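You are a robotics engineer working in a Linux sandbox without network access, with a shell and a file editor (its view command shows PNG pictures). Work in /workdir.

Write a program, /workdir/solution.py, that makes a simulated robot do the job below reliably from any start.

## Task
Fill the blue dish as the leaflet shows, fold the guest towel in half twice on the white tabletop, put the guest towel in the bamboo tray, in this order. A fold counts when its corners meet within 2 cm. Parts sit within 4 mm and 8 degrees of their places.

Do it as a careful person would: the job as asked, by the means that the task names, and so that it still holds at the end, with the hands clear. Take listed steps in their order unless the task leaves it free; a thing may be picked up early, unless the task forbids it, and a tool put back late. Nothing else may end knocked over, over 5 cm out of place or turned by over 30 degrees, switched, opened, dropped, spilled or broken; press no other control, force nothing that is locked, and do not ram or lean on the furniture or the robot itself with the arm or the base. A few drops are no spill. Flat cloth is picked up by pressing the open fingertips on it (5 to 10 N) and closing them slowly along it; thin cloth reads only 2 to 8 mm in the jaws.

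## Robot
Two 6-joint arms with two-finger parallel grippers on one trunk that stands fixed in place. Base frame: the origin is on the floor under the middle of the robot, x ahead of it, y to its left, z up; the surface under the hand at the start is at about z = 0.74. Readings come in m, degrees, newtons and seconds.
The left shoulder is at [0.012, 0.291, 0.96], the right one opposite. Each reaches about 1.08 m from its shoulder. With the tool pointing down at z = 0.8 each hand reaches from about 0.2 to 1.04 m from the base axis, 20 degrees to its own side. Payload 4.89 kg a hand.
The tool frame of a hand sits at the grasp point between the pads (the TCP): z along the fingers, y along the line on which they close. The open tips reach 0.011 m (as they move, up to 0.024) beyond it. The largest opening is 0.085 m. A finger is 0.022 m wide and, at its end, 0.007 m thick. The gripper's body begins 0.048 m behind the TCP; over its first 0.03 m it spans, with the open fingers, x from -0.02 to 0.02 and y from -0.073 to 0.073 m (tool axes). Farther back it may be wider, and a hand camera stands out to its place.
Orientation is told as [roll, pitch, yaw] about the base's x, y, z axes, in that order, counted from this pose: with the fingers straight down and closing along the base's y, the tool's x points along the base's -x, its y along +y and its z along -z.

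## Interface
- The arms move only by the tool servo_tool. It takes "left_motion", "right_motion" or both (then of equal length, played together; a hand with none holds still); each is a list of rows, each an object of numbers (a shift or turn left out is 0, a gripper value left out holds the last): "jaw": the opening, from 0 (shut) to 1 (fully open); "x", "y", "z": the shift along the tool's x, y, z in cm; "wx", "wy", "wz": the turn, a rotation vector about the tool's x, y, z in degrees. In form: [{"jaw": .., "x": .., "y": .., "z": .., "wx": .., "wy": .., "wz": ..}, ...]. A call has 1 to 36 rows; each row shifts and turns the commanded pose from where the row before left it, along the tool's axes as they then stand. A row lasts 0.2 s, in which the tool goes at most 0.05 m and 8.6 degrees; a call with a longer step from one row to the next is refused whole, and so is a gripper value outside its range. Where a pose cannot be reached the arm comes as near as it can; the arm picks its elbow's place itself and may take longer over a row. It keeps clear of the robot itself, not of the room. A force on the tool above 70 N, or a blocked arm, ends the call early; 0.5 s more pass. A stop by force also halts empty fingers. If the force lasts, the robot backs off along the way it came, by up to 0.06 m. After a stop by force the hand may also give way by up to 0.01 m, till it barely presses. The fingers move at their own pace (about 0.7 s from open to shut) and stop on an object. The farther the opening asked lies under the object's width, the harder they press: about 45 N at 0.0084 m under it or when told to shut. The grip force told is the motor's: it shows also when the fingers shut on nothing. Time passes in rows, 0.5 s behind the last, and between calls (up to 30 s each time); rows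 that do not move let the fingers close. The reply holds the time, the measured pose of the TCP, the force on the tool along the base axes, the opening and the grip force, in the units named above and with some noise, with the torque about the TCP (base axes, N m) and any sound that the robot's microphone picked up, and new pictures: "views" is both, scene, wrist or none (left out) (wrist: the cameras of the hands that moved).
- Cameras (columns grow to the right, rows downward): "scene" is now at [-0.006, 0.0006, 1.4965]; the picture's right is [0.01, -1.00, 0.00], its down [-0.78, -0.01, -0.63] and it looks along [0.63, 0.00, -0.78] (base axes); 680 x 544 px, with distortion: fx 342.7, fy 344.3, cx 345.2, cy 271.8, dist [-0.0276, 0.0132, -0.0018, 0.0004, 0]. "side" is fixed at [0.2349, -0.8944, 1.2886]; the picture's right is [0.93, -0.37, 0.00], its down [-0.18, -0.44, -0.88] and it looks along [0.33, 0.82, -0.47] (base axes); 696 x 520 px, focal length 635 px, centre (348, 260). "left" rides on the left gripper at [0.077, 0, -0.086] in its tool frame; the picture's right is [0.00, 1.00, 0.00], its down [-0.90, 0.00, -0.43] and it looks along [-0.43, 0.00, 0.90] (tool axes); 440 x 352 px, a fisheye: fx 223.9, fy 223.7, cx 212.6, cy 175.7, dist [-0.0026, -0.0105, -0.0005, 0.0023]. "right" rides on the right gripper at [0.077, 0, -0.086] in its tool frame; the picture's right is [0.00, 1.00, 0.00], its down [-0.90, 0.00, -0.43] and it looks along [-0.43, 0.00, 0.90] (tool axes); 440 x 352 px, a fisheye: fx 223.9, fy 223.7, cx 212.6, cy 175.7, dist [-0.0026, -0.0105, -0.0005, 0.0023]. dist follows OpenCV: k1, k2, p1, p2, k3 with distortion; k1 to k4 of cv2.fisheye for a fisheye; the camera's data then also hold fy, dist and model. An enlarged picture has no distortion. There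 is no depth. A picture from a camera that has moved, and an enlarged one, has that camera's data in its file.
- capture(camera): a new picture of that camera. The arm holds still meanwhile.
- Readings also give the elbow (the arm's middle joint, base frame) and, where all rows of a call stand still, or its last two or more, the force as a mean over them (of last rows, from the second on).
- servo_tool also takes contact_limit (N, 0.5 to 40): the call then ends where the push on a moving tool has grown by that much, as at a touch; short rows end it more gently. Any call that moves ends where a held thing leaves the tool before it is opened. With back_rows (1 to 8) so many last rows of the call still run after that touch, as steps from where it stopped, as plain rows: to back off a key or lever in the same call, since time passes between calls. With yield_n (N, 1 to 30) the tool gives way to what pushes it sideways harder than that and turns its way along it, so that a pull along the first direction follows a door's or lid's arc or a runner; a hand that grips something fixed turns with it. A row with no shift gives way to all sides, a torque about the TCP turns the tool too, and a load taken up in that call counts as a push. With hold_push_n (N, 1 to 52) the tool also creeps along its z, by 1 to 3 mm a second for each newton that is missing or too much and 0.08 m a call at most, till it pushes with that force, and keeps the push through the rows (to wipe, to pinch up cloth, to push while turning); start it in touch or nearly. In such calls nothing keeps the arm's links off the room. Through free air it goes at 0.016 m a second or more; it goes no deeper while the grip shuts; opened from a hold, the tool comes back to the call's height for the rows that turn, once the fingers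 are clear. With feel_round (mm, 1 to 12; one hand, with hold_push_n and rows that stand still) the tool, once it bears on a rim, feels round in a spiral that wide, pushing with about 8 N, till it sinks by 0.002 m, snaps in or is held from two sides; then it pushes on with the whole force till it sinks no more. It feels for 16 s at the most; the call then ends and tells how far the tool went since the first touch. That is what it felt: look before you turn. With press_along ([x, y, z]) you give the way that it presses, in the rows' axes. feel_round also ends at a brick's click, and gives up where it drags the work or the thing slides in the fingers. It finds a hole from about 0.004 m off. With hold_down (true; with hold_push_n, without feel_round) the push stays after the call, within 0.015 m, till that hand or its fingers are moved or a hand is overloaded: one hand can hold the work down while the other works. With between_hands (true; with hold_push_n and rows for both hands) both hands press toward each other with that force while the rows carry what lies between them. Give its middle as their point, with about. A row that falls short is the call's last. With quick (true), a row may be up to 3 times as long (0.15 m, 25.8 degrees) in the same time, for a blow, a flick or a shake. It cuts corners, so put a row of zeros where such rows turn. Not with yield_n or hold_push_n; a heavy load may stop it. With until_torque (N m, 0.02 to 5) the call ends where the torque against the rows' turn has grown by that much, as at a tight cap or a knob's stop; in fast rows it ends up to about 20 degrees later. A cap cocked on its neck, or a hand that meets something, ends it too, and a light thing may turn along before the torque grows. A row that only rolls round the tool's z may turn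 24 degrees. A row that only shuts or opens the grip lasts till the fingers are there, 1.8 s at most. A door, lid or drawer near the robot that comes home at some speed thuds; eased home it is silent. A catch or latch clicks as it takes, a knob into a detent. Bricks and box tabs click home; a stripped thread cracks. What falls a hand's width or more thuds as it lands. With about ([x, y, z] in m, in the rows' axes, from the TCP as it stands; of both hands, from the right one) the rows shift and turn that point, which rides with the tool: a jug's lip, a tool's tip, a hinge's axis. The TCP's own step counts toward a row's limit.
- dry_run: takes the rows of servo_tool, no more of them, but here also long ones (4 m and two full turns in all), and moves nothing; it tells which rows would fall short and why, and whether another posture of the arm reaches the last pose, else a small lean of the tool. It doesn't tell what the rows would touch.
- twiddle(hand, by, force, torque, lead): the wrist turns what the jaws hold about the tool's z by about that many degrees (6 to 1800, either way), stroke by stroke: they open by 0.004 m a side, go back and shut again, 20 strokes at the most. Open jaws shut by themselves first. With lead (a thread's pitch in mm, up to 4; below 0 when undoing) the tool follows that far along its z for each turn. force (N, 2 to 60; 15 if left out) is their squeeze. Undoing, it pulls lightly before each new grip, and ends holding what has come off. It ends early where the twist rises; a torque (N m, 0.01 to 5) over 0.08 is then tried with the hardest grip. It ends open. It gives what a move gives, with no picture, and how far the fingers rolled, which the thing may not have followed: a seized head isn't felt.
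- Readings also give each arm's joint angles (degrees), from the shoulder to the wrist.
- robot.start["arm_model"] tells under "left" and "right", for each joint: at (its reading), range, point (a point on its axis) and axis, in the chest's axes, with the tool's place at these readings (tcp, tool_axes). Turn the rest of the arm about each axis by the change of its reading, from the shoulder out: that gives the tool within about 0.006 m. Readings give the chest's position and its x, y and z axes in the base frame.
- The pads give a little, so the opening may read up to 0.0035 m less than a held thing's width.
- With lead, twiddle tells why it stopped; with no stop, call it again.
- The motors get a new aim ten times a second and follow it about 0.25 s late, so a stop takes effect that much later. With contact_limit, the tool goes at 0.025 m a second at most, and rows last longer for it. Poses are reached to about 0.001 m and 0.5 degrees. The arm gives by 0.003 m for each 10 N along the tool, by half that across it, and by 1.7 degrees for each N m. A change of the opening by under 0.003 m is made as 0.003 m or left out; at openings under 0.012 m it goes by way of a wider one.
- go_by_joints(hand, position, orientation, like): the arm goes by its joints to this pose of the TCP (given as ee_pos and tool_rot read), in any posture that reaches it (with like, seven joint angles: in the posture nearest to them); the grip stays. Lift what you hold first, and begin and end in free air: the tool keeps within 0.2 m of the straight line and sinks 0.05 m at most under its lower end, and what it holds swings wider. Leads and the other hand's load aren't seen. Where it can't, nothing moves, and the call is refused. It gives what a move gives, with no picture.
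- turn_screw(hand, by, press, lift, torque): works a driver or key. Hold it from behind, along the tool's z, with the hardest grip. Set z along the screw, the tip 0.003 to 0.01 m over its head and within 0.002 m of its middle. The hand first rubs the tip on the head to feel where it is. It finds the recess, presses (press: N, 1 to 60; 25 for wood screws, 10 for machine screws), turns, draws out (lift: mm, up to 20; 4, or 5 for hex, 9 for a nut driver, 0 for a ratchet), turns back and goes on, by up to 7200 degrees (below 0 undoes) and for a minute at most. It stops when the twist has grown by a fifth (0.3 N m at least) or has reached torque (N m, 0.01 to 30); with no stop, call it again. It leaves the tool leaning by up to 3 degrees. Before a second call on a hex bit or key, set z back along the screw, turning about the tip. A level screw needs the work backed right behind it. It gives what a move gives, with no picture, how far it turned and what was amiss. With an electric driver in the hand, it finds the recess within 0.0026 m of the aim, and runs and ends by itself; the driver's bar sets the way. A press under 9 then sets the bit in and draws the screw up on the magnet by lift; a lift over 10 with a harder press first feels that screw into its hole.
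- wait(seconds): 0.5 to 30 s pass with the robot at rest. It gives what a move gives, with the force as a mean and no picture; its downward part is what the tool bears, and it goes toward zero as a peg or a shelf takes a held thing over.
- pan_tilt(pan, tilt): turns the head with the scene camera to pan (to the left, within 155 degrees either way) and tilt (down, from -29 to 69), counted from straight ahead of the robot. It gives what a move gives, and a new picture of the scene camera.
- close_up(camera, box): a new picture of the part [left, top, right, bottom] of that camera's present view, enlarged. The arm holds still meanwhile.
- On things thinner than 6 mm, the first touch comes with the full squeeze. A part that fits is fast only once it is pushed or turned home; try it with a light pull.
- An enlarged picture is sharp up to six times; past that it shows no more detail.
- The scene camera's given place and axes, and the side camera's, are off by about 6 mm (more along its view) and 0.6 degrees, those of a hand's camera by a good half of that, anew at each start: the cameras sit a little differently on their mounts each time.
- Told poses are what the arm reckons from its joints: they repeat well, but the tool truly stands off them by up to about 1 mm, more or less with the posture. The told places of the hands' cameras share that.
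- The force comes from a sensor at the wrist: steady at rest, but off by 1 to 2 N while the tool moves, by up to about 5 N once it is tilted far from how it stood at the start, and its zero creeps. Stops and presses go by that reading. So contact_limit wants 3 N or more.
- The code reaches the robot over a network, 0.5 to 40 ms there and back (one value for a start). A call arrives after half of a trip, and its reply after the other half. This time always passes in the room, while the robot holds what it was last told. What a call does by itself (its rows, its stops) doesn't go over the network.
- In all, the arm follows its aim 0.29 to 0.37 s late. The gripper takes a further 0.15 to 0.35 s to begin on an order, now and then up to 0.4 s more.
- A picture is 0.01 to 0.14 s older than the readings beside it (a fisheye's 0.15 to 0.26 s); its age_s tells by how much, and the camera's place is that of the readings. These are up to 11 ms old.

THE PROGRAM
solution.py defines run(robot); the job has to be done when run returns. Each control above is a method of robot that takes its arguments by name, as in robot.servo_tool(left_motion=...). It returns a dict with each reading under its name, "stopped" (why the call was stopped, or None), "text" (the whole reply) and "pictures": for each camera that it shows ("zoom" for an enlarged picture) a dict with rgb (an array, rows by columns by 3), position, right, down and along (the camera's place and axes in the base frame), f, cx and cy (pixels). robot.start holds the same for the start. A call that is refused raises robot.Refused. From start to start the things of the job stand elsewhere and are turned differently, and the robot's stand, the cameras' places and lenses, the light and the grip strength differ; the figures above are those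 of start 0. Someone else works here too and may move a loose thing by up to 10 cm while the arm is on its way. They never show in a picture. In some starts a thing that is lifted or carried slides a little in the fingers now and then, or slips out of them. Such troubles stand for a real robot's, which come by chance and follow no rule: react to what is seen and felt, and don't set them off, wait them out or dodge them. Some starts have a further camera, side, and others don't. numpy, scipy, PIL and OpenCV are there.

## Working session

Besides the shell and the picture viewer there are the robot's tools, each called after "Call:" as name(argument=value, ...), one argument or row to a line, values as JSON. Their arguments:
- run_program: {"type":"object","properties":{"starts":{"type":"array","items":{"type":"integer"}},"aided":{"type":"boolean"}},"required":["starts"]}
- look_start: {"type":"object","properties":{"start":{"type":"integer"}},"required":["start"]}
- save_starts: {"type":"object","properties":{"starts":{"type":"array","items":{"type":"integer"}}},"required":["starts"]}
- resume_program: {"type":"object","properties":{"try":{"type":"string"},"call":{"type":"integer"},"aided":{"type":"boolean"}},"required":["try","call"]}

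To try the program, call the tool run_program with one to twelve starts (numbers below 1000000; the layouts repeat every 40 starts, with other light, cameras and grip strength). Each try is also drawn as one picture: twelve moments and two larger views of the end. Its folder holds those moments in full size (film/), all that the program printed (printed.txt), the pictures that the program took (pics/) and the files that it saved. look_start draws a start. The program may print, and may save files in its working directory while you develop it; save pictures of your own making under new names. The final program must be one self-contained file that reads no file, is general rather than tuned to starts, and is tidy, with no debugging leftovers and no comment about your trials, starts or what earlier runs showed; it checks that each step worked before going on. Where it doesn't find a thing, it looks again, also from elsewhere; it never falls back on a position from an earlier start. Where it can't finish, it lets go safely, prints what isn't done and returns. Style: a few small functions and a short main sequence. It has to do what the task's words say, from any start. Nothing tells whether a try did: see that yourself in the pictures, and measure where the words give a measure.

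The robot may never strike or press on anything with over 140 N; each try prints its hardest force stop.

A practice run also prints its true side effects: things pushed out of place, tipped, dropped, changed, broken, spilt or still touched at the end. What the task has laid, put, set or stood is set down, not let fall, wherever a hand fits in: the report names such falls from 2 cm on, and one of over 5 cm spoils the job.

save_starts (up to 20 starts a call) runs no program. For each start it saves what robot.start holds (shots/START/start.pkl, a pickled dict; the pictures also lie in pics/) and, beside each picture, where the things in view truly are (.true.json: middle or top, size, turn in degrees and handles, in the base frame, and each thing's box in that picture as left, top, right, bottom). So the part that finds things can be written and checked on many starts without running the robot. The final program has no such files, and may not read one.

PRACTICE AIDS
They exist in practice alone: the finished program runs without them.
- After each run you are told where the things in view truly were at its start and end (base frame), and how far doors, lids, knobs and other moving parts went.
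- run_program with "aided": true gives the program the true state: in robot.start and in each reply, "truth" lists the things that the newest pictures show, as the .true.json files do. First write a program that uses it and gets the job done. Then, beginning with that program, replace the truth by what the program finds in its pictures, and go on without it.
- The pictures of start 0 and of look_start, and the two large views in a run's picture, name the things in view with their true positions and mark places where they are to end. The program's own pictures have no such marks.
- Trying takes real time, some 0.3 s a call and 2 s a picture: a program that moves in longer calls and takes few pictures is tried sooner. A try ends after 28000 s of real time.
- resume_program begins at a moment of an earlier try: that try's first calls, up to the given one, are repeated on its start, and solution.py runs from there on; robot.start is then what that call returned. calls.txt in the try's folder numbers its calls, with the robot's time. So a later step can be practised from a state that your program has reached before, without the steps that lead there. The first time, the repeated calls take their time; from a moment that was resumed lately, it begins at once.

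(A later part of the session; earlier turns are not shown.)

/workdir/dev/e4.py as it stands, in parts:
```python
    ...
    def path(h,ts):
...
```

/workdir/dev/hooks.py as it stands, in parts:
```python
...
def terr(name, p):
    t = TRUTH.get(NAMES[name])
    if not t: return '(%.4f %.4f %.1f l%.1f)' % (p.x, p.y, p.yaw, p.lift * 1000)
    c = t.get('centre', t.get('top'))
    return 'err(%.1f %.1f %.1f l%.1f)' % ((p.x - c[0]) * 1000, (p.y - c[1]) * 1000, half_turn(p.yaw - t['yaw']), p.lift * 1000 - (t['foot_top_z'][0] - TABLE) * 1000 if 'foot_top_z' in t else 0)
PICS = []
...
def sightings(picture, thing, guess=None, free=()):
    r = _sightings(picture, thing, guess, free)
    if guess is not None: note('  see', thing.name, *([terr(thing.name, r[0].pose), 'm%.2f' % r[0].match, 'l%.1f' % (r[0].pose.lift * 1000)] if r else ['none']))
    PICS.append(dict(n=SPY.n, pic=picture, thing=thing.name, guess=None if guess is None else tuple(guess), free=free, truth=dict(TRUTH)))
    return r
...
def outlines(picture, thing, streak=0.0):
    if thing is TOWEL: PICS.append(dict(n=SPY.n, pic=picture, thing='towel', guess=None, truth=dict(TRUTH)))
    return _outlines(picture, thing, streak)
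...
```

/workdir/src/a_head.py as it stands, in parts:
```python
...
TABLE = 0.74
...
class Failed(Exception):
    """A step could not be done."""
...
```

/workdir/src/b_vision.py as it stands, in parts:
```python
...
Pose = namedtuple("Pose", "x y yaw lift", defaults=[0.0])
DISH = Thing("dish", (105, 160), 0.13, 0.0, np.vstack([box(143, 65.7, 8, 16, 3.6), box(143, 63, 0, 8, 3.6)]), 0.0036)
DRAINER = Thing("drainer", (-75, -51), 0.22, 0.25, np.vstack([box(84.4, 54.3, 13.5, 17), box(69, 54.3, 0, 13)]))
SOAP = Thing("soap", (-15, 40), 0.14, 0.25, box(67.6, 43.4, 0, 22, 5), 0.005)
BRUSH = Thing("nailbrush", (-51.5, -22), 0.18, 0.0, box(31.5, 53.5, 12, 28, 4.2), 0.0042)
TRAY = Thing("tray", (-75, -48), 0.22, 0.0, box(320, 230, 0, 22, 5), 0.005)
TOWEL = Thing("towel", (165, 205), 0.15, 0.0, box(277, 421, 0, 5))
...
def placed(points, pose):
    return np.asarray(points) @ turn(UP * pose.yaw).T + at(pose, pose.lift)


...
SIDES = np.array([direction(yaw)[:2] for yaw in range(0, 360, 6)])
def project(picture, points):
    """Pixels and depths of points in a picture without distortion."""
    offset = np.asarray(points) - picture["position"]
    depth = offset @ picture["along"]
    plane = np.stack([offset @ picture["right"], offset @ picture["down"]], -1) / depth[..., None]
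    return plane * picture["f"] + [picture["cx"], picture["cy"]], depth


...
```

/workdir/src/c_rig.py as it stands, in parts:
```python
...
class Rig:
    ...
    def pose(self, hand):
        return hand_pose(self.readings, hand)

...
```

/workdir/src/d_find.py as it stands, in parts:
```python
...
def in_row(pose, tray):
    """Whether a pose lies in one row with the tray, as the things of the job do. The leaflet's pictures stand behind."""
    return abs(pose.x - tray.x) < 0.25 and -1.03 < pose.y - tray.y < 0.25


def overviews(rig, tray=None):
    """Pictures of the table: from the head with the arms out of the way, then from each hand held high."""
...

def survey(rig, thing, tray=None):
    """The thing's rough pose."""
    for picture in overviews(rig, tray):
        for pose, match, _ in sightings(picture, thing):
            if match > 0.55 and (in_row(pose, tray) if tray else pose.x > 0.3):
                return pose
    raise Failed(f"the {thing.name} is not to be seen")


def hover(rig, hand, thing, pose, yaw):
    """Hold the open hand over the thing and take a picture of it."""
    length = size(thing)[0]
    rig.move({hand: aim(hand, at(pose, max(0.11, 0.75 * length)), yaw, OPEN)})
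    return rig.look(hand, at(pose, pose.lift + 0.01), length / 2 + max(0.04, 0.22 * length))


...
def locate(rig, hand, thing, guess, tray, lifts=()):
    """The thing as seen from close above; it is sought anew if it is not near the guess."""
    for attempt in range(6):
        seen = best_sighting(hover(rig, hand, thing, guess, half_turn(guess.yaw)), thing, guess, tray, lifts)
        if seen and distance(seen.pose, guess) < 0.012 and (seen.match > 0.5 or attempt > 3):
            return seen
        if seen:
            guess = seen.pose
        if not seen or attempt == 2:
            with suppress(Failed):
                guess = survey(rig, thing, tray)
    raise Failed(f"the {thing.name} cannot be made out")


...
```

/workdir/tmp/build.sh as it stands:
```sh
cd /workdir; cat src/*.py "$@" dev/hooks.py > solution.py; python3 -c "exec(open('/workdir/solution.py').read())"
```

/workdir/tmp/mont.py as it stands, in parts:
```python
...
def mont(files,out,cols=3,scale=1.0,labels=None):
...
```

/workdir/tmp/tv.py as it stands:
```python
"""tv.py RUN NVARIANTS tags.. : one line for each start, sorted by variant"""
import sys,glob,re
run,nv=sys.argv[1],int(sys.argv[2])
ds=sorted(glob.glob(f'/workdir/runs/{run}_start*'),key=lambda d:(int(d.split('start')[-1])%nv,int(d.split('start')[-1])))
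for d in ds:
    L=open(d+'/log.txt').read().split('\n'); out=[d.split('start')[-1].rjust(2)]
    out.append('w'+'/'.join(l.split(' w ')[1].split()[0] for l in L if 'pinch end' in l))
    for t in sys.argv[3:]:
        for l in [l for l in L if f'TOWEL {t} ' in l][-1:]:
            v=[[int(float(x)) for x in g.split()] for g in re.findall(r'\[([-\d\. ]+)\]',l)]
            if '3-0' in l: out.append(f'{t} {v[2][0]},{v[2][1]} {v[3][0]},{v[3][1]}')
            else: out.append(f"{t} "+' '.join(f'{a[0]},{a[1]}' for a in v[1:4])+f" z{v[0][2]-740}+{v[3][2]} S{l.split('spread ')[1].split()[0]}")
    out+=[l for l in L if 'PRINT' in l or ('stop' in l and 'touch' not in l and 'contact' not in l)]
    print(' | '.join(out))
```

```bash
cd /workdir; python3 - <<'EOF'
p='src/d_find.py'; s=open(p).read()
s=s.replace('''        if seen:
            guess = seen.pose
        if not seen or attempt == 2:
            with suppress(Failed):
                guess = survey(rig, thing, tray)
''','''        guess = seen.pose if seen and attempt != 2 else survey(rig, thing, tray)
''')
old=s[s.index('def survey('):s.index('def hover')]
new='''def survey(rig, thing, tray=None):
    """The thing's rough pose: from the first view that shows it well, else from the one that shows it best."""
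    found = []
    for picture in overviews(rig, tray):
        found += [seen for seen in sightings(picture, thing) if (in_row(seen.pose, tray) if tray else seen.pose.x > 0.3)]
        if any(seen.match > 0.55 for seen in found):
            break
    if not any(seen.match > 0.3 for seen in found):
        raise Failed(f"the {thing.name} is not to be seen")
    return max(found, key=lambda seen: seen.match).pose


'''
s=s.replace(old,new)
open(p,'w').write(s)
EOF
sh tmp/build.sh
```

```text
(no output)
```

Call:
run_program(
  starts=[8,10,13,14,15,17,0,1,2,3,4,5],
  aided=true,
)

```text
start 8: the program ran to its end; ended at 407 s after 222 calls; force stops 0; side effects: none; picture: runs/017_start8/film.png
truly, at the start (base frame, m): guest dish middle [0.605, -0.273, 0.748], turned 179.0 degrees; slatted drainer middle [0.706, -0.457, 0.748], turned 132.0 degrees; guest soap middle [0.745, -0.205, 0.751], turned -100.0 degrees; guest nailbrush middle [0.842, -0.24, 0.754], turned -65.0 degrees; guest towel middle [0.745, 0.05, 0.743], its own corners [[0.571, 0.244, 0.743], [0.636, -0.172, 0.743], [0.91, -0.14, 0.743], [0.845, 0.276, 0.743]], 100% lying open; white tabletop top [0.82, 0.05, 0.74], turned -90.0 degrees; bamboo tray top [0.68, 0.435, 0.745], turned -90.0 degrees; bamboo tray middle [0.68, 0.435, 0.751], turned -90.0 degrees
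truly, at the end (base frame, m): guest dish middle [0.605, -0.273, 0.748], turned 179.0 degrees; slatted drainer middle [0.629, -0.275, 0.753], turned 179.0 degrees; guest soap middle [0.629, -0.275, 0.773], turned 179.0 degrees; guest nailbrush middle [0.559, -0.273, 0.759], turned -1.0 degrees; guest towel middle [0.675, 0.438, 0.757], its own corners [[0.605, 0.344, 0.768], [0.609, 0.342, 0.748], [0.608, 0.343, 0.754], [0.609, 0.337, 0.759]], 27% lying open; white tabletop top [0.82, 0.05, 0.74], turned -90.0 degrees; bamboo tray top [0.68, 0.435, 0.745], turned -90.0 degrees

start 10: the program ran to its end; ended at 445 s after 236 calls; force stops 0; side effects: none; picture: runs/017_start10/film.png
truly, at the start (base frame, m): guest dish middle [0.683, -0.456, 0.748], turned -101.0 degrees; slatted drainer middle [0.582, -0.324, 0.748], turned -174.0 degrees; guest soap middle [0.859, -0.349, 0.751], turned 15.0 degrees; guest nailbrush middle [0.847, -0.443, 0.754], turned -87.0 degrees; guest towel middle [0.716, -0.043, 0.743], its own corners [[0.549, 0.156, 0.743], [0.601, -0.261, 0.743], [0.877, -0.238, 0.743], [0.824, 0.18, 0.743]], 100% lying open; white tabletop top [0.87, -0.05, 0.74], turned -90.0 degrees; bamboo tray top [0.73, 0.335, 0.745], turned -90.0 degrees
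truly, at the end (base frame, m): guest dish middle [0.683, -0.456, 0.748], turned -101.0 degrees; slatted drainer middle [0.687, -0.434, 0.753], turned -101.0 degrees; guest soap middle [0.688, -0.433, 0.773], turned 78.0 degrees; guest nailbrush middle [0.674, -0.502, 0.759], turned 78.0 degrees; guest towel middle [0.725, 0.338, 0.757], its own corners [[0.659, 0.239, 0.766], [0.666, 0.238, 0.748], [0.663, 0.238, 0.754], [0.666, 0.233, 0.759]], 27% lying open; white tabletop top [0.87, -0.05, 0.74], turned -90.0 degrees; bamboo tray top [0.73, 0.335, 0.745], turned -90.0 degrees

start 13: the program ran to its end; ended at 328 s after 178 calls; force stops 0; side effects: none; picture: runs/017_start13/film.png
truly, at the start (base frame, m): guest dish middle [0.636, -0.3, 0.748], turned -95.0 degrees; slatted drainer middle [0.735, -0.171, 0.748], turned 65.0 degrees; guest soap middle [0.88, -0.298, 0.751], turned -53.0 degrees; guest nailbrush middle [0.743, -0.269, 0.754], turned 45.0 degrees; guest towel middle [0.739, 0.126, 0.743], its own corners [[0.567, 0.322, 0.743], [0.628, -0.095, 0.743], [0.903, -0.066, 0.743], [0.841, 0.351, 0.743]], 100% lying open; white tabletop top [0.87, 0.1, 0.74], turned -90.0 degrees; bamboo tray top [0.73, 0.485, 0.745], turned -90.0 degrees
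truly, at the end (base frame, m): guest dish middle [0.637, -0.3, 0.748], turned -95.0 degrees; slatted drainer middle [0.638, -0.277, 0.753], turned 85.0 degrees; guest soap middle [0.639, -0.277, 0.773], turned 85.0 degrees; guest nailbrush middle [0.633, -0.346, 0.759], turned 85.0 degrees; guest towel middle [0.739, 0.126, 0.743], its own corners [[0.567, 0.322, 0.743], [0.628, -0.095, 0.743], [0.903, -0.066, 0.743], [0.841, 0.351, 0.743]], 100% lying open; white tabletop top [0.87, 0.1, 0.74], turned -90.0 degrees; bamboo tray top [0.73, 0.485, 0.745], turned -90.0 degrees
Stopped: the nailbrush is not in its place. Not done: fill the dish, fold the towel twice, put the towel in the tray.

start 14: the program ran to its end; ended at 388 s after 204 calls; force stops 0; side effects: none; picture: runs/017_start14/film.png
truly, at the start (base frame, m): guest dish middle [0.56, -0.2, 0.748], turned 136.0 degrees; slatted drainer middle [0.761, -0.373, 0.748], turned 45.0 degrees; guest soap middle [0.71, -0.241, 0.751], turned -133.0 degrees; guest nailbrush middle [0.827, -0.266, 0.754], turned 76.0 degrees; guest towel middle [0.72, 0.102, 0.743], its own corners [[0.56, 0.307, 0.743], [0.597, -0.112, 0.743], [0.873, -0.099, 0.743], [0.836, 0.32, 0.743]], 100% lying open; white tabletop top [0.82, 0.1, 0.74], turned -90.0 degrees; bamboo tray top [0.68, 0.485, 0.745], turned -90.0 degrees
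truly, at the end (base frame, m): guest dish middle [0.56, -0.2, 0.748], turned 136.0 degrees; slatted drainer middle [0.577, -0.216, 0.753], turned -44.0 degrees; guest soap middle [0.578, -0.216, 0.773], turned 136.0 degrees; guest nailbrush middle [0.526, -0.167, 0.759], turned -44.0 degrees; guest towel middle [0.673, 0.491, 0.758], its own corners [[0.6, 0.4, 0.768], [0.606, 0.396, 0.748], [0.604, 0.395, 0.754], [0.605, 0.391, 0.759]], 26% lying open; white tabletop top [0.82, 0.1, 0.74], turned -90.0 degrees; bamboo tray top [0.68, 0.485, 0.745], turned -90.0 degrees

start 15: the program ran to its end; ended at 362 s after 204 calls; force stops 0; side effects: none; picture: runs/017_start15/film.png
truly, at the start (base frame, m): guest dish middle [0.646, -0.45, 0.748], turned -179.0 degrees; slatted drainer middle [0.766, -0.224, 0.748], turned -4.0 degrees; guest soap middle [0.881, -0.267, 0.751], turned 133.0 degrees; guest nailbrush middle [0.731, -0.356, 0.754], turned 159.0 degrees; guest towel middle [0.771, 0.071, 0.743], its own corners [[0.588, 0.257, 0.743], [0.672, -0.156, 0.743], [0.945, -0.111, 0.743], [0.861, 0.301, 0.743]], 100% lying open; white tabletop top [0.87, 0.05, 0.74], turned -90.0 degrees; bamboo tray top [0.73, 0.435, 0.745], turned -90.0 degrees; bamboo tray middle [0.73, 0.435, 0.751], turned -90.0 degrees
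truly, at the end (base frame, m): guest dish middle [0.646, -0.45, 0.748], turned -179.0 degrees; slatted drainer middle [0.67, -0.451, 0.753], turned 2.0 degrees; guest soap middle [0.669, -0.45, 0.773], turned -178.0 degrees; guest nailbrush middle [0.597, -0.452, 0.759], turned -179.0 degrees; guest towel middle [0.724, 0.436, 0.757], its own corners [[0.654, 0.34, 0.768], [0.66, 0.338, 0.748], [0.658, 0.339, 0.754], [0.658, 0.333, 0.759]], 27% lying open; white tabletop top [0.87, 0.05, 0.74], turned -90.0 degrees; bamboo tray top [0.73, 0.435, 0.745], turned -90.0 degrees

start 17: the program ran to its end; ended at 318 s after 170 calls; force stops 0; side effects: none; picture: runs/017_start17/film.png
truly, at the start (base frame, m): guest dish middle [0.599, -0.381, 0.748], turned -113.0 degrees; slatted drainer middle [0.72, -0.582, 0.748], turned -141.0 degrees; guest soap middle [0.803, -0.395, 0.751], turned -117.0 degrees; guest nailbrush middle [0.695, -0.358, 0.754], turned -7.0 degrees; guest towel middle [0.7, -0.026, 0.743], its own corners [[0.525, 0.167, 0.743], [0.592, -0.248, 0.743], [0.867, -0.215, 0.743], [0.799, 0.2, 0.743]], 100% lying open; white tabletop top [0.82, -0.05, 0.74], turned -90.0 degrees; bamboo tray top [0.68, 0.335, 0.745], turned -90.0 degrees
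truly, at the end (base frame, m): guest dish middle [0.599, -0.381, 0.748], turned -113.0 degrees; slatted drainer middle [0.609, -0.36, 0.753], turned -113.0 degrees; guest soap middle [0.609, -0.359, 0.773], turned -113.0 degrees; guest nailbrush middle [0.58, -0.426, 0.759], turned 67.0 degrees; guest towel middle [0.7, -0.026, 0.743], its own corners [[0.525, 0.167, 0.743], [0.592, -0.248, 0.743], [0.867, -0.215, 0.743], [0.799, 0.2, 0.743]], 100% lying open; white tabletop top [0.82, -0.05, 0.74], turned -90.0 degrees; bamboo tray top [0.68, 0.335, 0.745], turned -90.0 degrees
Stopped: the nailbrush is not in its place. Not done: fill the dish, fold the towel twice, put the towel in the tray.

start 0: the program ran to its end; ended at 441 s after 233 calls; force stops 0; side effects: none; picture: runs/017_start0/film.png
truly, at the start (base frame, m): guest dish middle [0.462, -0.348, 0.748], turned -84.0 degrees; slatted drainer middle [0.561, -0.303, 0.748], turned 93.0 degrees; guest soap middle [0.716, -0.311, 0.751], turned -67.0 degrees; guest nailbrush middle [0.64, -0.495, 0.754], turned -67.0 degrees; guest towel middle [0.637, 0.018, 0.743], its own corners [[0.47, 0.218, 0.743], [0.522, -0.2, 0.743], [0.797, -0.177, 0.743], [0.745, 0.241, 0.743]], 100% lying open; white tabletop top [0.72, 0.0, 0.74], turned -90.0 degrees; bamboo tray top [0.58, 0.385, 0.745], turned -90.0 degrees; leaflet middle [0.912, -0.191, 0.873], turned -92.0 degrees; bamboo tray middle [0.58, 0.385, 0.751], turned -90.0 degrees
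truly, at the end (base frame, m): guest dish middle [0.462, -0.348, 0.748], turned -84.0 degrees; slatted drainer middle [0.461, -0.325, 0.753], turned 96.0 degrees; guest soap middle [0.461, -0.325, 0.773], turned -84.0 degrees; guest nailbrush middle [0.469, -0.397, 0.759], turned -84.0 degrees; guest towel middle [0.575, 0.391, 0.757], its own corners [[0.508, 0.3, 0.769], [0.511, 0.289, 0.748], [0.51, 0.29, 0.754], [0.515, 0.289, 0.759]], 26% lying open; white tabletop top [0.72, 0.0, 0.74], turned -90.0 degrees; bamboo tray top [0.58, 0.385, 0.745], turned -90.0 degrees
Trying again: the nailbrush is not in the fingers

start 1: the program ran to its end; ended at 385 s after 210 calls; force stops 0; side effects: none; picture: runs/017_start1/film.png
truly, at the start (base frame, m): guest dish middle [0.625, -0.335, 0.748], turned -80.0 degrees; slatted drainer middle [0.762, -0.271, 0.748], turned -36.0 degrees; guest soap middle [0.811, -0.5, 0.751], turned 130.0 degrees; guest nailbrush middle [0.854, -0.27, 0.754], turned 165.0 degrees; guest towel middle [0.74, -0.001, 0.743], its own corners [[0.571, 0.198, 0.743], [0.625, -0.22, 0.743], [0.9, -0.196, 0.743], [0.847, 0.222, 0.743]], 100% lying open; white tabletop top [0.87, 0.0, 0.74], turned -90.0 degrees; bamboo tray top [0.73, 0.385, 0.745], turned -90.0 degrees; bamboo tray middle [0.73, 0.385, 0.751], turned -90.0 degrees
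truly, at the end (base frame, m): guest dish middle [0.625, -0.335, 0.748], turned -80.0 degrees; slatted drainer middle [0.622, -0.311, 0.753], turned -80.0 degrees; guest soap middle [0.622, -0.311, 0.773], turned 100.0 degrees; guest nailbrush middle [0.634, -0.382, 0.759], turned 100.0 degrees; guest towel middle [0.722, 0.384, 0.757], its own corners [[0.649, 0.296, 0.769], [0.66, 0.283, 0.748], [0.656, 0.283, 0.754], [0.653, 0.284, 0.759]], 27% lying open; white tabletop top [0.87, 0.0, 0.74], turned -90.0 degrees; bamboo tray top [0.73, 0.385, 0.745], turned -90.0 degrees
Trying again: the fingers do not get down beside the soap

start 2: the program ran to its end; ended at 358 s after 202 calls; force stops 0; side effects: none; picture: runs/017_start2/film.png
truly, at the start (base frame, m): guest dish middle [0.537, -0.416, 0.748], turned 70.0 degrees; slatted drainer middle [0.786, -0.249, 0.748], turned 144.0 degrees; guest soap middle [0.5, -0.275, 0.751], turned -163.0 degrees; guest nailbrush middle [0.673, -0.313, 0.754], turned -122.0 degrees; guest towel middle [0.599, 0.076, 0.743], its own corners [[0.439, 0.281, 0.743], [0.477, -0.138, 0.743], [0.753, -0.124, 0.743], [0.715, 0.295, 0.743]], 100% lying open; white tabletop top [0.77, 0.05, 0.74], turned -90.0 degrees; bamboo tray top [0.63, 0.435, 0.745], turned -90.0 degrees; bamboo tray middle [0.63, 0.435, 0.751], turned -90.0 degrees
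truly, at the end (base frame, m): guest dish middle [0.537, -0.416, 0.748], turned 70.0 degrees; slatted drainer middle [0.528, -0.44, 0.753], turned -111.0 degrees; guest soap middle [0.529, -0.439, 0.773], turned -110.0 degrees; guest nailbrush middle [0.554, -0.372, 0.759], turned -110.0 degrees; guest towel middle [0.629, 0.441, 0.757], its own corners [[0.563, 0.346, 0.767], [0.573, 0.335, 0.748], [0.571, 0.336, 0.754], [0.573, 0.337, 0.76]], 27% lying open; white tabletop top [0.77, 0.05, 0.74], turned -90.0 degrees; bamboo tray top [0.63, 0.435, 0.745], turned -90.0 degrees
Trying again: the drainer is not in the fingers

start 3: the program ran to its end; ended at 376 s after 196 calls; force stops 0; side effects: none; picture: runs/017_start3/film.png
truly, at the start (base frame, m): guest dish middle [0.579, -0.284, 0.748], turned -170.0 degrees; slatted drainer middle [0.806, -0.357, 0.748], turned -49.0 degrees; guest soap middle [0.757, -0.528, 0.751], turned -43.0 degrees; guest nailbrush middle [0.772, -0.256, 0.754], turned -41.0 degrees; guest towel middle [0.69, -0.001, 0.743], its own corners [[0.521, 0.198, 0.743], [0.575, -0.22, 0.743], [0.85, -0.196, 0.743], [0.797, 0.222, 0.743]], 100% lying open; white tabletop top [0.82, 0.0, 0.74], turned -90.0 degrees; bamboo tray top [0.68, 0.385, 0.745], turned -90.0 degrees; bamboo tray middle [0.68, 0.385, 0.751], turned -90.0 degrees
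truly, at the end (base frame, m): guest dish middle [0.579, -0.284, 0.748], turned -170.0 degrees; slatted drainer middle [0.604, -0.279, 0.753], turned 10.0 degrees; guest soap middle [0.603, -0.28, 0.773], turned 10.0 degrees; guest nailbrush middle [0.532, -0.292, 0.759], turned 10.0 degrees; guest towel middle [0.673, 0.392, 0.758], its own corners [[0.604, 0.296, 0.768], [0.611, 0.295, 0.748], [0.607, 0.294, 0.754], [0.608, 0.29, 0.759]], 26% lying open; white tabletop top [0.82, 0.0, 0.74], turned -90.0 degrees; bamboo tray top [0.68, 0.385, 0.745], turned -90.0 degrees

start 4: the program ran to its end; ended at 406 s after 216 calls; force stops 0; side effects: none; picture: runs/017_start4/film.png
truly, at the start (base frame, m): guest dish middle [0.627, -0.428, 0.748], turned 171.0 degrees; slatted drainer middle [0.768, -0.341, 0.748], turned 93.0 degrees; guest soap middle [0.868, -0.37, 0.751], turned -74.0 degrees; guest nailbrush middle [0.72, -0.527, 0.754], turned 33.0 degrees; guest towel middle [0.715, -0.028, 0.743], its own corners [[0.554, 0.176, 0.743], [0.594, -0.243, 0.743], [0.87, -0.227, 0.743], [0.829, 0.191, 0.743]], 100% lying open; white tabletop top [0.87, -0.05, 0.74], turned -90.0 degrees; bamboo tray top [0.73, 0.335, 0.745], turned -90.0 degrees; bamboo tray middle [0.73, 0.335, 0.751], turned -90.0 degrees
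truly, at the end (base frame, m): guest dish middle [0.627, -0.428, 0.748], turned 171.0 degrees; slatted drainer middle [0.652, -0.432, 0.753], turned 171.0 degrees; guest soap middle [0.65, -0.431, 0.773], turned -9.0 degrees; guest nailbrush middle [0.581, -0.421, 0.759], turned -9.0 degrees; guest towel middle [0.725, 0.343, 0.758], its own corners [[0.652, 0.252, 0.768], [0.657, 0.248, 0.748], [0.656, 0.248, 0.754], [0.656, 0.244, 0.759]], 27% lying open; white tabletop top [0.87, -0.05, 0.74], turned -90.0 degrees; bamboo tray top [0.73, 0.335, 0.745], turned -90.0 degrees
Trying again: the fingers do not get down beside the soap

start 5: the program ran to its end; ended at 404 s after 209 calls; force stops 0; side effects: none; picture: runs/017_start5/film.png
truly, at the start (base frame, m): guest dish middle [0.687, -0.36, 0.748], turned 52.0 degrees; slatted drainer middle [0.771, -0.196, 0.748], turned -167.0 degrees; guest soap middle [0.945, -0.158, 0.751], turned 134.0 degrees; guest nailbrush middle [0.806, -0.352, 0.754], turned 5.0 degrees; guest towel middle [0.782, 0.11, 0.743], its own corners [[0.627, 0.319, 0.743], [0.655, -0.101, 0.743], [0.931, -0.094, 0.743], [0.903, 0.326, 0.743]], 100% lying open; white tabletop top [0.92, 0.1, 0.74], turned -90.0 degrees; bamboo tray top [0.78, 0.485, 0.745], turned -90.0 degrees; bamboo tray middle [0.78, 0.485, 0.751], turned -90.0 degrees
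truly, at the end (base frame, m): guest dish middle [0.687, -0.36, 0.748], turned 52.0 degrees; slatted drainer middle [0.674, -0.379, 0.753], turned -127.0 degrees; guest soap middle [0.674, -0.378, 0.773], turned -126.0 degrees; guest nailbrush middle [0.717, -0.322, 0.759], turned 53.0 degrees; guest towel middle [0.779, 0.487, 0.757], its own corners [[0.717, 0.383, 0.768], [0.721, 0.389, 0.748], [0.719, 0.389, 0.754], [0.722, 0.379, 0.758]], 27% lying open; white tabletop top [0.92, 0.1, 0.74], turned -90.0 degrees; bamboo tray top [0.78, 0.485, 0.745], turned -90.0 degrees
Trying again: the nailbrush is not in the fingers
```

```bash
cd /workdir; for s in 13 17; do echo == $s; grep -A200 "see nailbrush" runs/017_start$s/log.txt | grep -v "begin\|felt" | head -60; done; python3 tmp/tv.py 017 1 fold1 fold2 tray | cut -c1-170; cat tmp/mk.py
```

```text
== 13
#71 t122   see nailbrush err(-0.0 -0.0 0.6 l0.0) m0.92 l0.0
#73 t124   see nailbrush err(0.3 -0.3 0.2 l0.0) m0.95 l0.0
#78 t138 pick end R [ 0.743 -0.27   0.823] w 85.1 54.1
#80 t140   see nailbrush err(0.4 -0.1 0.6 l-0.3) m0.90 l47.7
#80 t140   see dish err(0.7 1.5 0.0 l0.0) m0.55 l0.0
#82 t148   stop stopped in row 32 (right hand): the force on the tool changed by as much as was asked; the
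#85 t154 set_down end R [ 0.633 -0.348  0.82 ] w 85.1 84.8
#87 t155   see dish err(0.3 -0.6 -0.1 l0.0) m0.54 l0.0
#89 t156   see nailbrush err(-0.6 -1.7 0.7 l3.3) m0.93 l8.3
#94 t170 pick end R [ 0.632 -0.35   0.822] w 85.1 54.1
#96 t171   see nailbrush err(-0.2 -1.8 -0.7 l2.7) m0.80 l47.7
#96 t171   see dish err(-0.4 1.4 0.2 l0.0) m0.55 l0.0
#101 t186 set_down end R [ 0.633 -0.349  0.824] w 85.1 84.8
#103 t187   see dish err(0.2 -0.7 0.1 l0.0) m0.54 l0.0
#105 t188   see nailbrush err(-0.1 -2.0 0.3 l3.9) m0.91 l8.9
#110 t202 pick end R [ 0.633 -0.35   0.822] w 85.1 54.1
#112 t203   see nailbrush err(0.1 -1.3 -0.5 l4.0) m0.77 l49.0
#112 t203   see dish err(-0.4 1.4 0.5 l0.0) m0.55 l0.0
#117 t218 set_down end R [ 0.633 -0.349  0.824] w 85.1 84.8
#119 t219   see dish err(-0.0 -0.5 -0.0 l0.0) m0.54 l0.0
#121 t220   see nailbrush err(-0.3 -1.2 0.1 l4.3) m0.85 l9.3
#126 t234 pick end R [ 0.633 -0.348  0.823] w 85.1 54.1
#128 t235   see nailbrush err(-0.9 -1.9 -1.4 l4.7) m0.74 l47.7
#128 t235   see dish err(-0.2 1.3 -0.0 l0.0) m0.55 l0.0
#133 t249 set_down end R [ 0.632 -0.349  0.825] w 85.1 84.8
#135 t251   see dish err(0.0 -0.2 0.1 l0.0) m0.54 l0.0
#137 t252   see nailbrush err(-0.1 -0.4 0.1 l-0.0) m0.50 l5.0
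#142 t267 pick end R [ 0.633 -0.348  0.822] w 85.1 54.1
#144 t268   see nailbrush err(0.7 0.2 1.1 l0.2) m0.87 l48.2
#144 t268   see dish err(-0.3 1.3 0.1 l0.0) m0.54 l0.0
#149 t282 set_down end R [ 0.633 -0.349  0.821] w 85.1 85.1
#151 t283   see dish err(0.2 -0.2 -0.0 l0.0) m0.54 l0.0
#153 t285   see nailbrush err(-0.1 -1.3 0.2 l3.6) m0.91 l8.6
#158 t298 pick end R [ 0.633 -0.349  0.823] w 85.1 54.1
#160 t300   see nailbrush err(-0.4 -0.9 -0.2 l2.6) m0.81 l47.6
#160 t300   see dish err(-0.7 1.3 0.5 l0.0) m0.55 l0.0
#165 t314 set_down end R [ 0.633 -0.347  0.824] w 85.1 84.8
#167 t315   see dish err(-0.4 -0.5 0.0 l0.0) m0.54 l0.0
#169 t316   see nailbrush err(-0.6 -0.3 0.1 l-0.0) m0.49 l5.0
#171 t318   see nailbrush err(0.1 -0.6 0.5 l-0.0) m0.51 l5.0
#171 t318 PRINT Stopped: the nailbrush is not in its place. Not done: fill the dish, fold the towel twice, put the towel in the tray.
== 17
#67 t115   see nailbrush err(0.6 -0.8 0.2 l0.0) m0.95 l0.0
#72 t129 pick end R [ 0.695 -0.358  0.822] w 85.2 54.0
#74 t132   see nailbrush err(0.4 0.6 -0.5 l-0.9) m0.91 l48.1
#74 t132   see dish err(0.3 1.6 0.7 l0.0) m0.54 l0.0
#76 t140   stop stopped in row 32 (right hand): the force on the tool changed by as much as was asked; the
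#79 t146 set_down end R [ 0.581 -0.426  0.819] w 85.2 85.2
#81 t148   see dish err(0.4 -0.6 0.1 l0.0) m0.77 l0.0
#83 t149   see nailbrush err(-0.8 -1.5 0.3 l3.5) m0.95 l8.5
#88 t163 pick end R [ 0.581 -0.427  0.823] w 85.2 54.0
#90 t164   see nailbrush err(-0.4 -1.6 -0.1 l2.8) m0.84 l47.8
#90 t164   see dish err(0.9 1.2 -0.2 l0.0) m0.55 l0.0
#95 t179 set_down end R [ 0.581 -0.426  0.824] w 85.2 85.2
#97 t180   see dish err(0.5 -0.5 0.1 l0.0) m0.78 l0.0
#99 t181   see nailbrush err(-0.7 -1.3 1.0 l3.1) m0.96 l8.1
#104 t195 pick end R [ 0.58  -0.426  0.823] w 85.2 54.0
#106 t196   see nailbrush err(-0.2 -1.5 0.9 l2.7) m0.85 l47.7
#106 t196   see dish err(1.0 1.0 -0.3 l0.0) m0.55 l0.0
#111 t210 set_down end R [ 0.581 -0.426  0.824] w 85.2 84.8
#113 t212   see dish err(0.3 -0.4 -0.1 l0.0) m0.77 l0.0
#115 t213   see nailbrush err(-1.1 -0.9 0.2 l2.7) m0.96 l7.7
#120 t227 pick end R [ 0.581 -0.426  0.823] w 85.2 54.0
#122 t228   see nailbrush err(-0.2 -1.7 -0.4 l1.6) m0.91 l47.6
#122 t228   see dish err(0.9 1.0 0.1 l0.0) m0.55 l0.0
#127 t242 set_down end R [ 0.58  -0.426  0.823] w 85.2 85.2
#129 t244   see dish err(0.3 -0.3 -0.0 l0.0) m0.77 l0.0
#131 t245   see nailbrush err(-0.7 -1.6 0.3 l2.7) m0.96 l7.7
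#136 t259 pick end R [ 0.581 -0.426  0.823] w 85.2 54.0
#138 t260   see nailbrush err(-0.2 -1.6 -0.3 l1.9) m0.88 l47.9
#138 t260   see dish err(0.9 0.9 -0.1 l0.0) m0.55 l0.0
#143 t274 set_down end R [ 0.581 -0.426  0.823] w 85.2 85.2
#145 t276   see dish err(0.5 -0.7 0.0 l0.0) m0.78 l0.0
#147 t277   see nailbrush err(-0.2 -1.5 0.7 l3.0) m0.95 l8.0
#152 t290 pick end R [ 0.581 -0.425  0.823] w 85.2 54.0
#154 t292   see nailbrush err(0.6 -1.0 0.8 l3.1) m0.86 l48.1
#154 t292   see dish err(0.9 1.2 0.2 l0.0) m0.54 l0.0
#159 t306 set_down end R [ 0.58  -0.427  0.824] w 85.2 85.2
#161 t307   see dish err(0.4 -0.5 -0.0 l0.0) m0.78 l0.0
#163 t308   see nailbrush err(-0.5 -1.5 0.6 l3.8) m0.95 l8.8
#163 t308 PRINT Stopped: the nailbrush is not in its place. Not done: fill the dish, fold the towel twice, put the towel in the tray.
 0 | w5.1/8.7/9.6 | fold1 -9,2 -1,0 | fold2 -2,0 -5,6 2,1 z3+20 S8.6 | tray 1,-1 0,4 11,-3 z8+21 S13.0 | #57 t104   stop stopped in row 20 (right hand): the force on the 
 1 | w4.3/7.7/10.3 | fold1 -8,0 -1,-3 | fold2 -1,-4 -6,-3 4,-6 z3+24 S10.4 | tray 0,-4 1,-7 13,-11 z8+21 S17.0 | #30 t57   stop stopped in row 29 (right hand): the force 
 2 | w4.4/10.8/10.8 | fold1 -9,5 0,-2 | fold2 -1,-1 -6,1 6,-4 z3+20 S13.0 | tray 1,-2 2,0 12,-9 z8+19 S14.9 | #25 t42 PRINT Trying again: the drainer is not in the finger
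 3 | w4.0/7.6/9.2 | fold1 -8,0 -1,-2 | fold2 -1,-3 -4,0 3,-3 z3+20 S7.6 | tray -1,-4 -5,-3 1,-7 z8+20 S7.2 | #53 t101   stop stopped in row 21 (right hand): the force on 
 4 | w4.1/8.4/9.9 | fold1 -8,0 -1,1 | fold2 -1,0 -6,4 2,0 z3+20 S8.9 | tray 0,-1 -4,-1 4,-5 z8+20 S8.9 | #51 t90 PRINT Trying again: the fingers do not get down beside th
 5 | w4.3/7.1/12.1 | fold1 -8,1 1,2 | fold2 1,-1 -7,3 2,-2 z3+19 S10.3 | tray 0,-2 -10,0 -6,-4 z8+20 S10.4 | #71 t132 PRINT Trying again: the nailbrush is not in the fing
 8 | w4.3/8.4/11.2 | fold1 -8,1 1,1 | fold2 1,-1 -6,2 3,0 z3+21 S9.2 | tray 1,-1 -5,0 2,-4 z8+20 S8.1 | #82 t148   stop stopped in row 32 (right hand): the force on the t
10 | w4.4/11.2/11.6 | fold1 -7,4 2,-2 | fold2 1,-4 -3,1 5,-5 z3+18 S10.0 | tray 0,-3 -5,0 1,-7 z8+18 S9.2
13 | w | #57 t104   stop stopped in row 21 (right hand): the force on the tool changed by as much as was asked; the | #82 t148   stop stopped in row 32 (right hand): the 
14 | w4.1/8.1/9.6 | fold1 -10,1 -1,0 | fold2 -1,-2 -5,3 2,-2 z3+21 S8.6 | tray -1,-2 -5,-1 4,-6 z8+20 S10.3 | #32 t62   stop stopped in row 26 (right hand): the force on 
15 | w4.3/7.9/11.6 | fold1 -9,1 0,0 | fold2 0,-2 -5,1 2,-3 z3+20 S8.1 | tray 1,-2 -5,-2 2,-6 z8+20 S8.1 | #57 t100   stop stopped in row 21 (right hand): the force on the
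17 | w | #76 t140   stop stopped in row 32 (right hand): the force on the tool changed by as much as was asked; the | #163 t308 PRINT Stopped: the nailbrush is not in its
"""mk.py run:n ... : picture, raw colour mask and outlines"""
import pickle,sys
sys.path.insert(0,'/workdir/tmp'); from mont import mont
for f in ['a_head','b_vision']: exec(open(f'/workdir/src/{f}.py').read())
TH={t.name:t for t in (DISH,DRAINER,SOAP,BRUSH,TRAY,TOWEL)}
ims=[]
for a in sys.argv[1:]:
    run,n=a.split(':'); x=[x for x in pickle.load(open(f'/workdir/runs/{run}/pics.pkl','rb')) if str(x['n'])==n][0]
    th=TH[x['thing']]; x['pic'].setdefault('fingers',[]); hue,chroma,br=colours(x['pic']['rgb']); low,high=th.hues
    m=((hue-low)%360<high-low)&(chroma>th.chroma)&(br>th.brightness)
    im=np.ascontiguousarray(x['pic']['rgb'][...,::-1]).copy(); im[m]=im[m]*0.5+np.array([0,110,0])
    for o in outlines(x['pic'],th): im[o[:,1],o[:,0]]=(0,255,255)
    im=cv2.resize(im,(330,330)); cv2.putText(im,a,(5,18),0,0.55,(255,0,0),2); ims.append(im)
mont(ims,'/workdir/tmp/m0.png',4)
```

```bash
cd /workdir; cat > tmp/mk2.py <<'EOF'
"""mk2.py run:n ... : picture, outlines at three clean-ups, true model"""
import pickle,sys
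sys.path.insert(0,'/workdir/tmp'); from mont import mont
for f in ['a_head','b_vision']: exec(open(f'/workdir/src/{f}.py').read())
TH={t.name:t for t in (DISH,DRAINER,SOAP,BRUSH,TRAY,TOWEL)}
NAMES = {'dish': 'guest dish', 'drainer': 'slatted drainer', 'soap': 'guest soap', 'nailbrush': 'guest nailbrush', 'tray': 'bamboo tray'}
ims=[]
for a in sys.argv[1:]:
    run,n=a.split(':'); x=[x for x in pickle.load(open(f'/workdir/runs/{run}/pics.pkl','rb')) if str(x['n'])==n][0]
    th=TH[x['thing']]; pic=x['pic']; t=x['truth'][NAMES[x['thing']]]
    im=np.ascontiguousarray(pic['rgb'][...,::-1]).copy()
    for o in outlines(pic,th): im[o[:,1],o[:,0]]=(0,255,255)
    pose=Pose(*t['centre'][:2],t['yaw'],t['foot_top_z'][0]-TABLE)
    px,d=project(pic,placed(th.points,pose)); ring=np.vstack([p+SIDES*th.rounding*pic['f']/dd for p,dd in zip(px,d)])
    cv2.polylines(im,[cv2.convexHull(ring.round().astype(np.int32))],True,(0,0,255),1)
    c=px.mean(0).astype(int); h=int(pic['rgb'].shape[0]*.3)
    im=im[max(0,c[1]-h):c[1]+h,max(0,c[0]-h):c[0]+h]
    im=cv2.resize(im,(440,440)); cv2.putText(im,a,(5,18),0,0.55,(255,0,0),2); ims.append(im)
mont(ims,'/workdir/tmp/m0.png',3)
EOF
python3 tmp/mk2.py 017_start13:73 017_start13:89 017_start13:137 017_start17:67 017_start17:83 017_start17:90
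```

```text
(no output)
```

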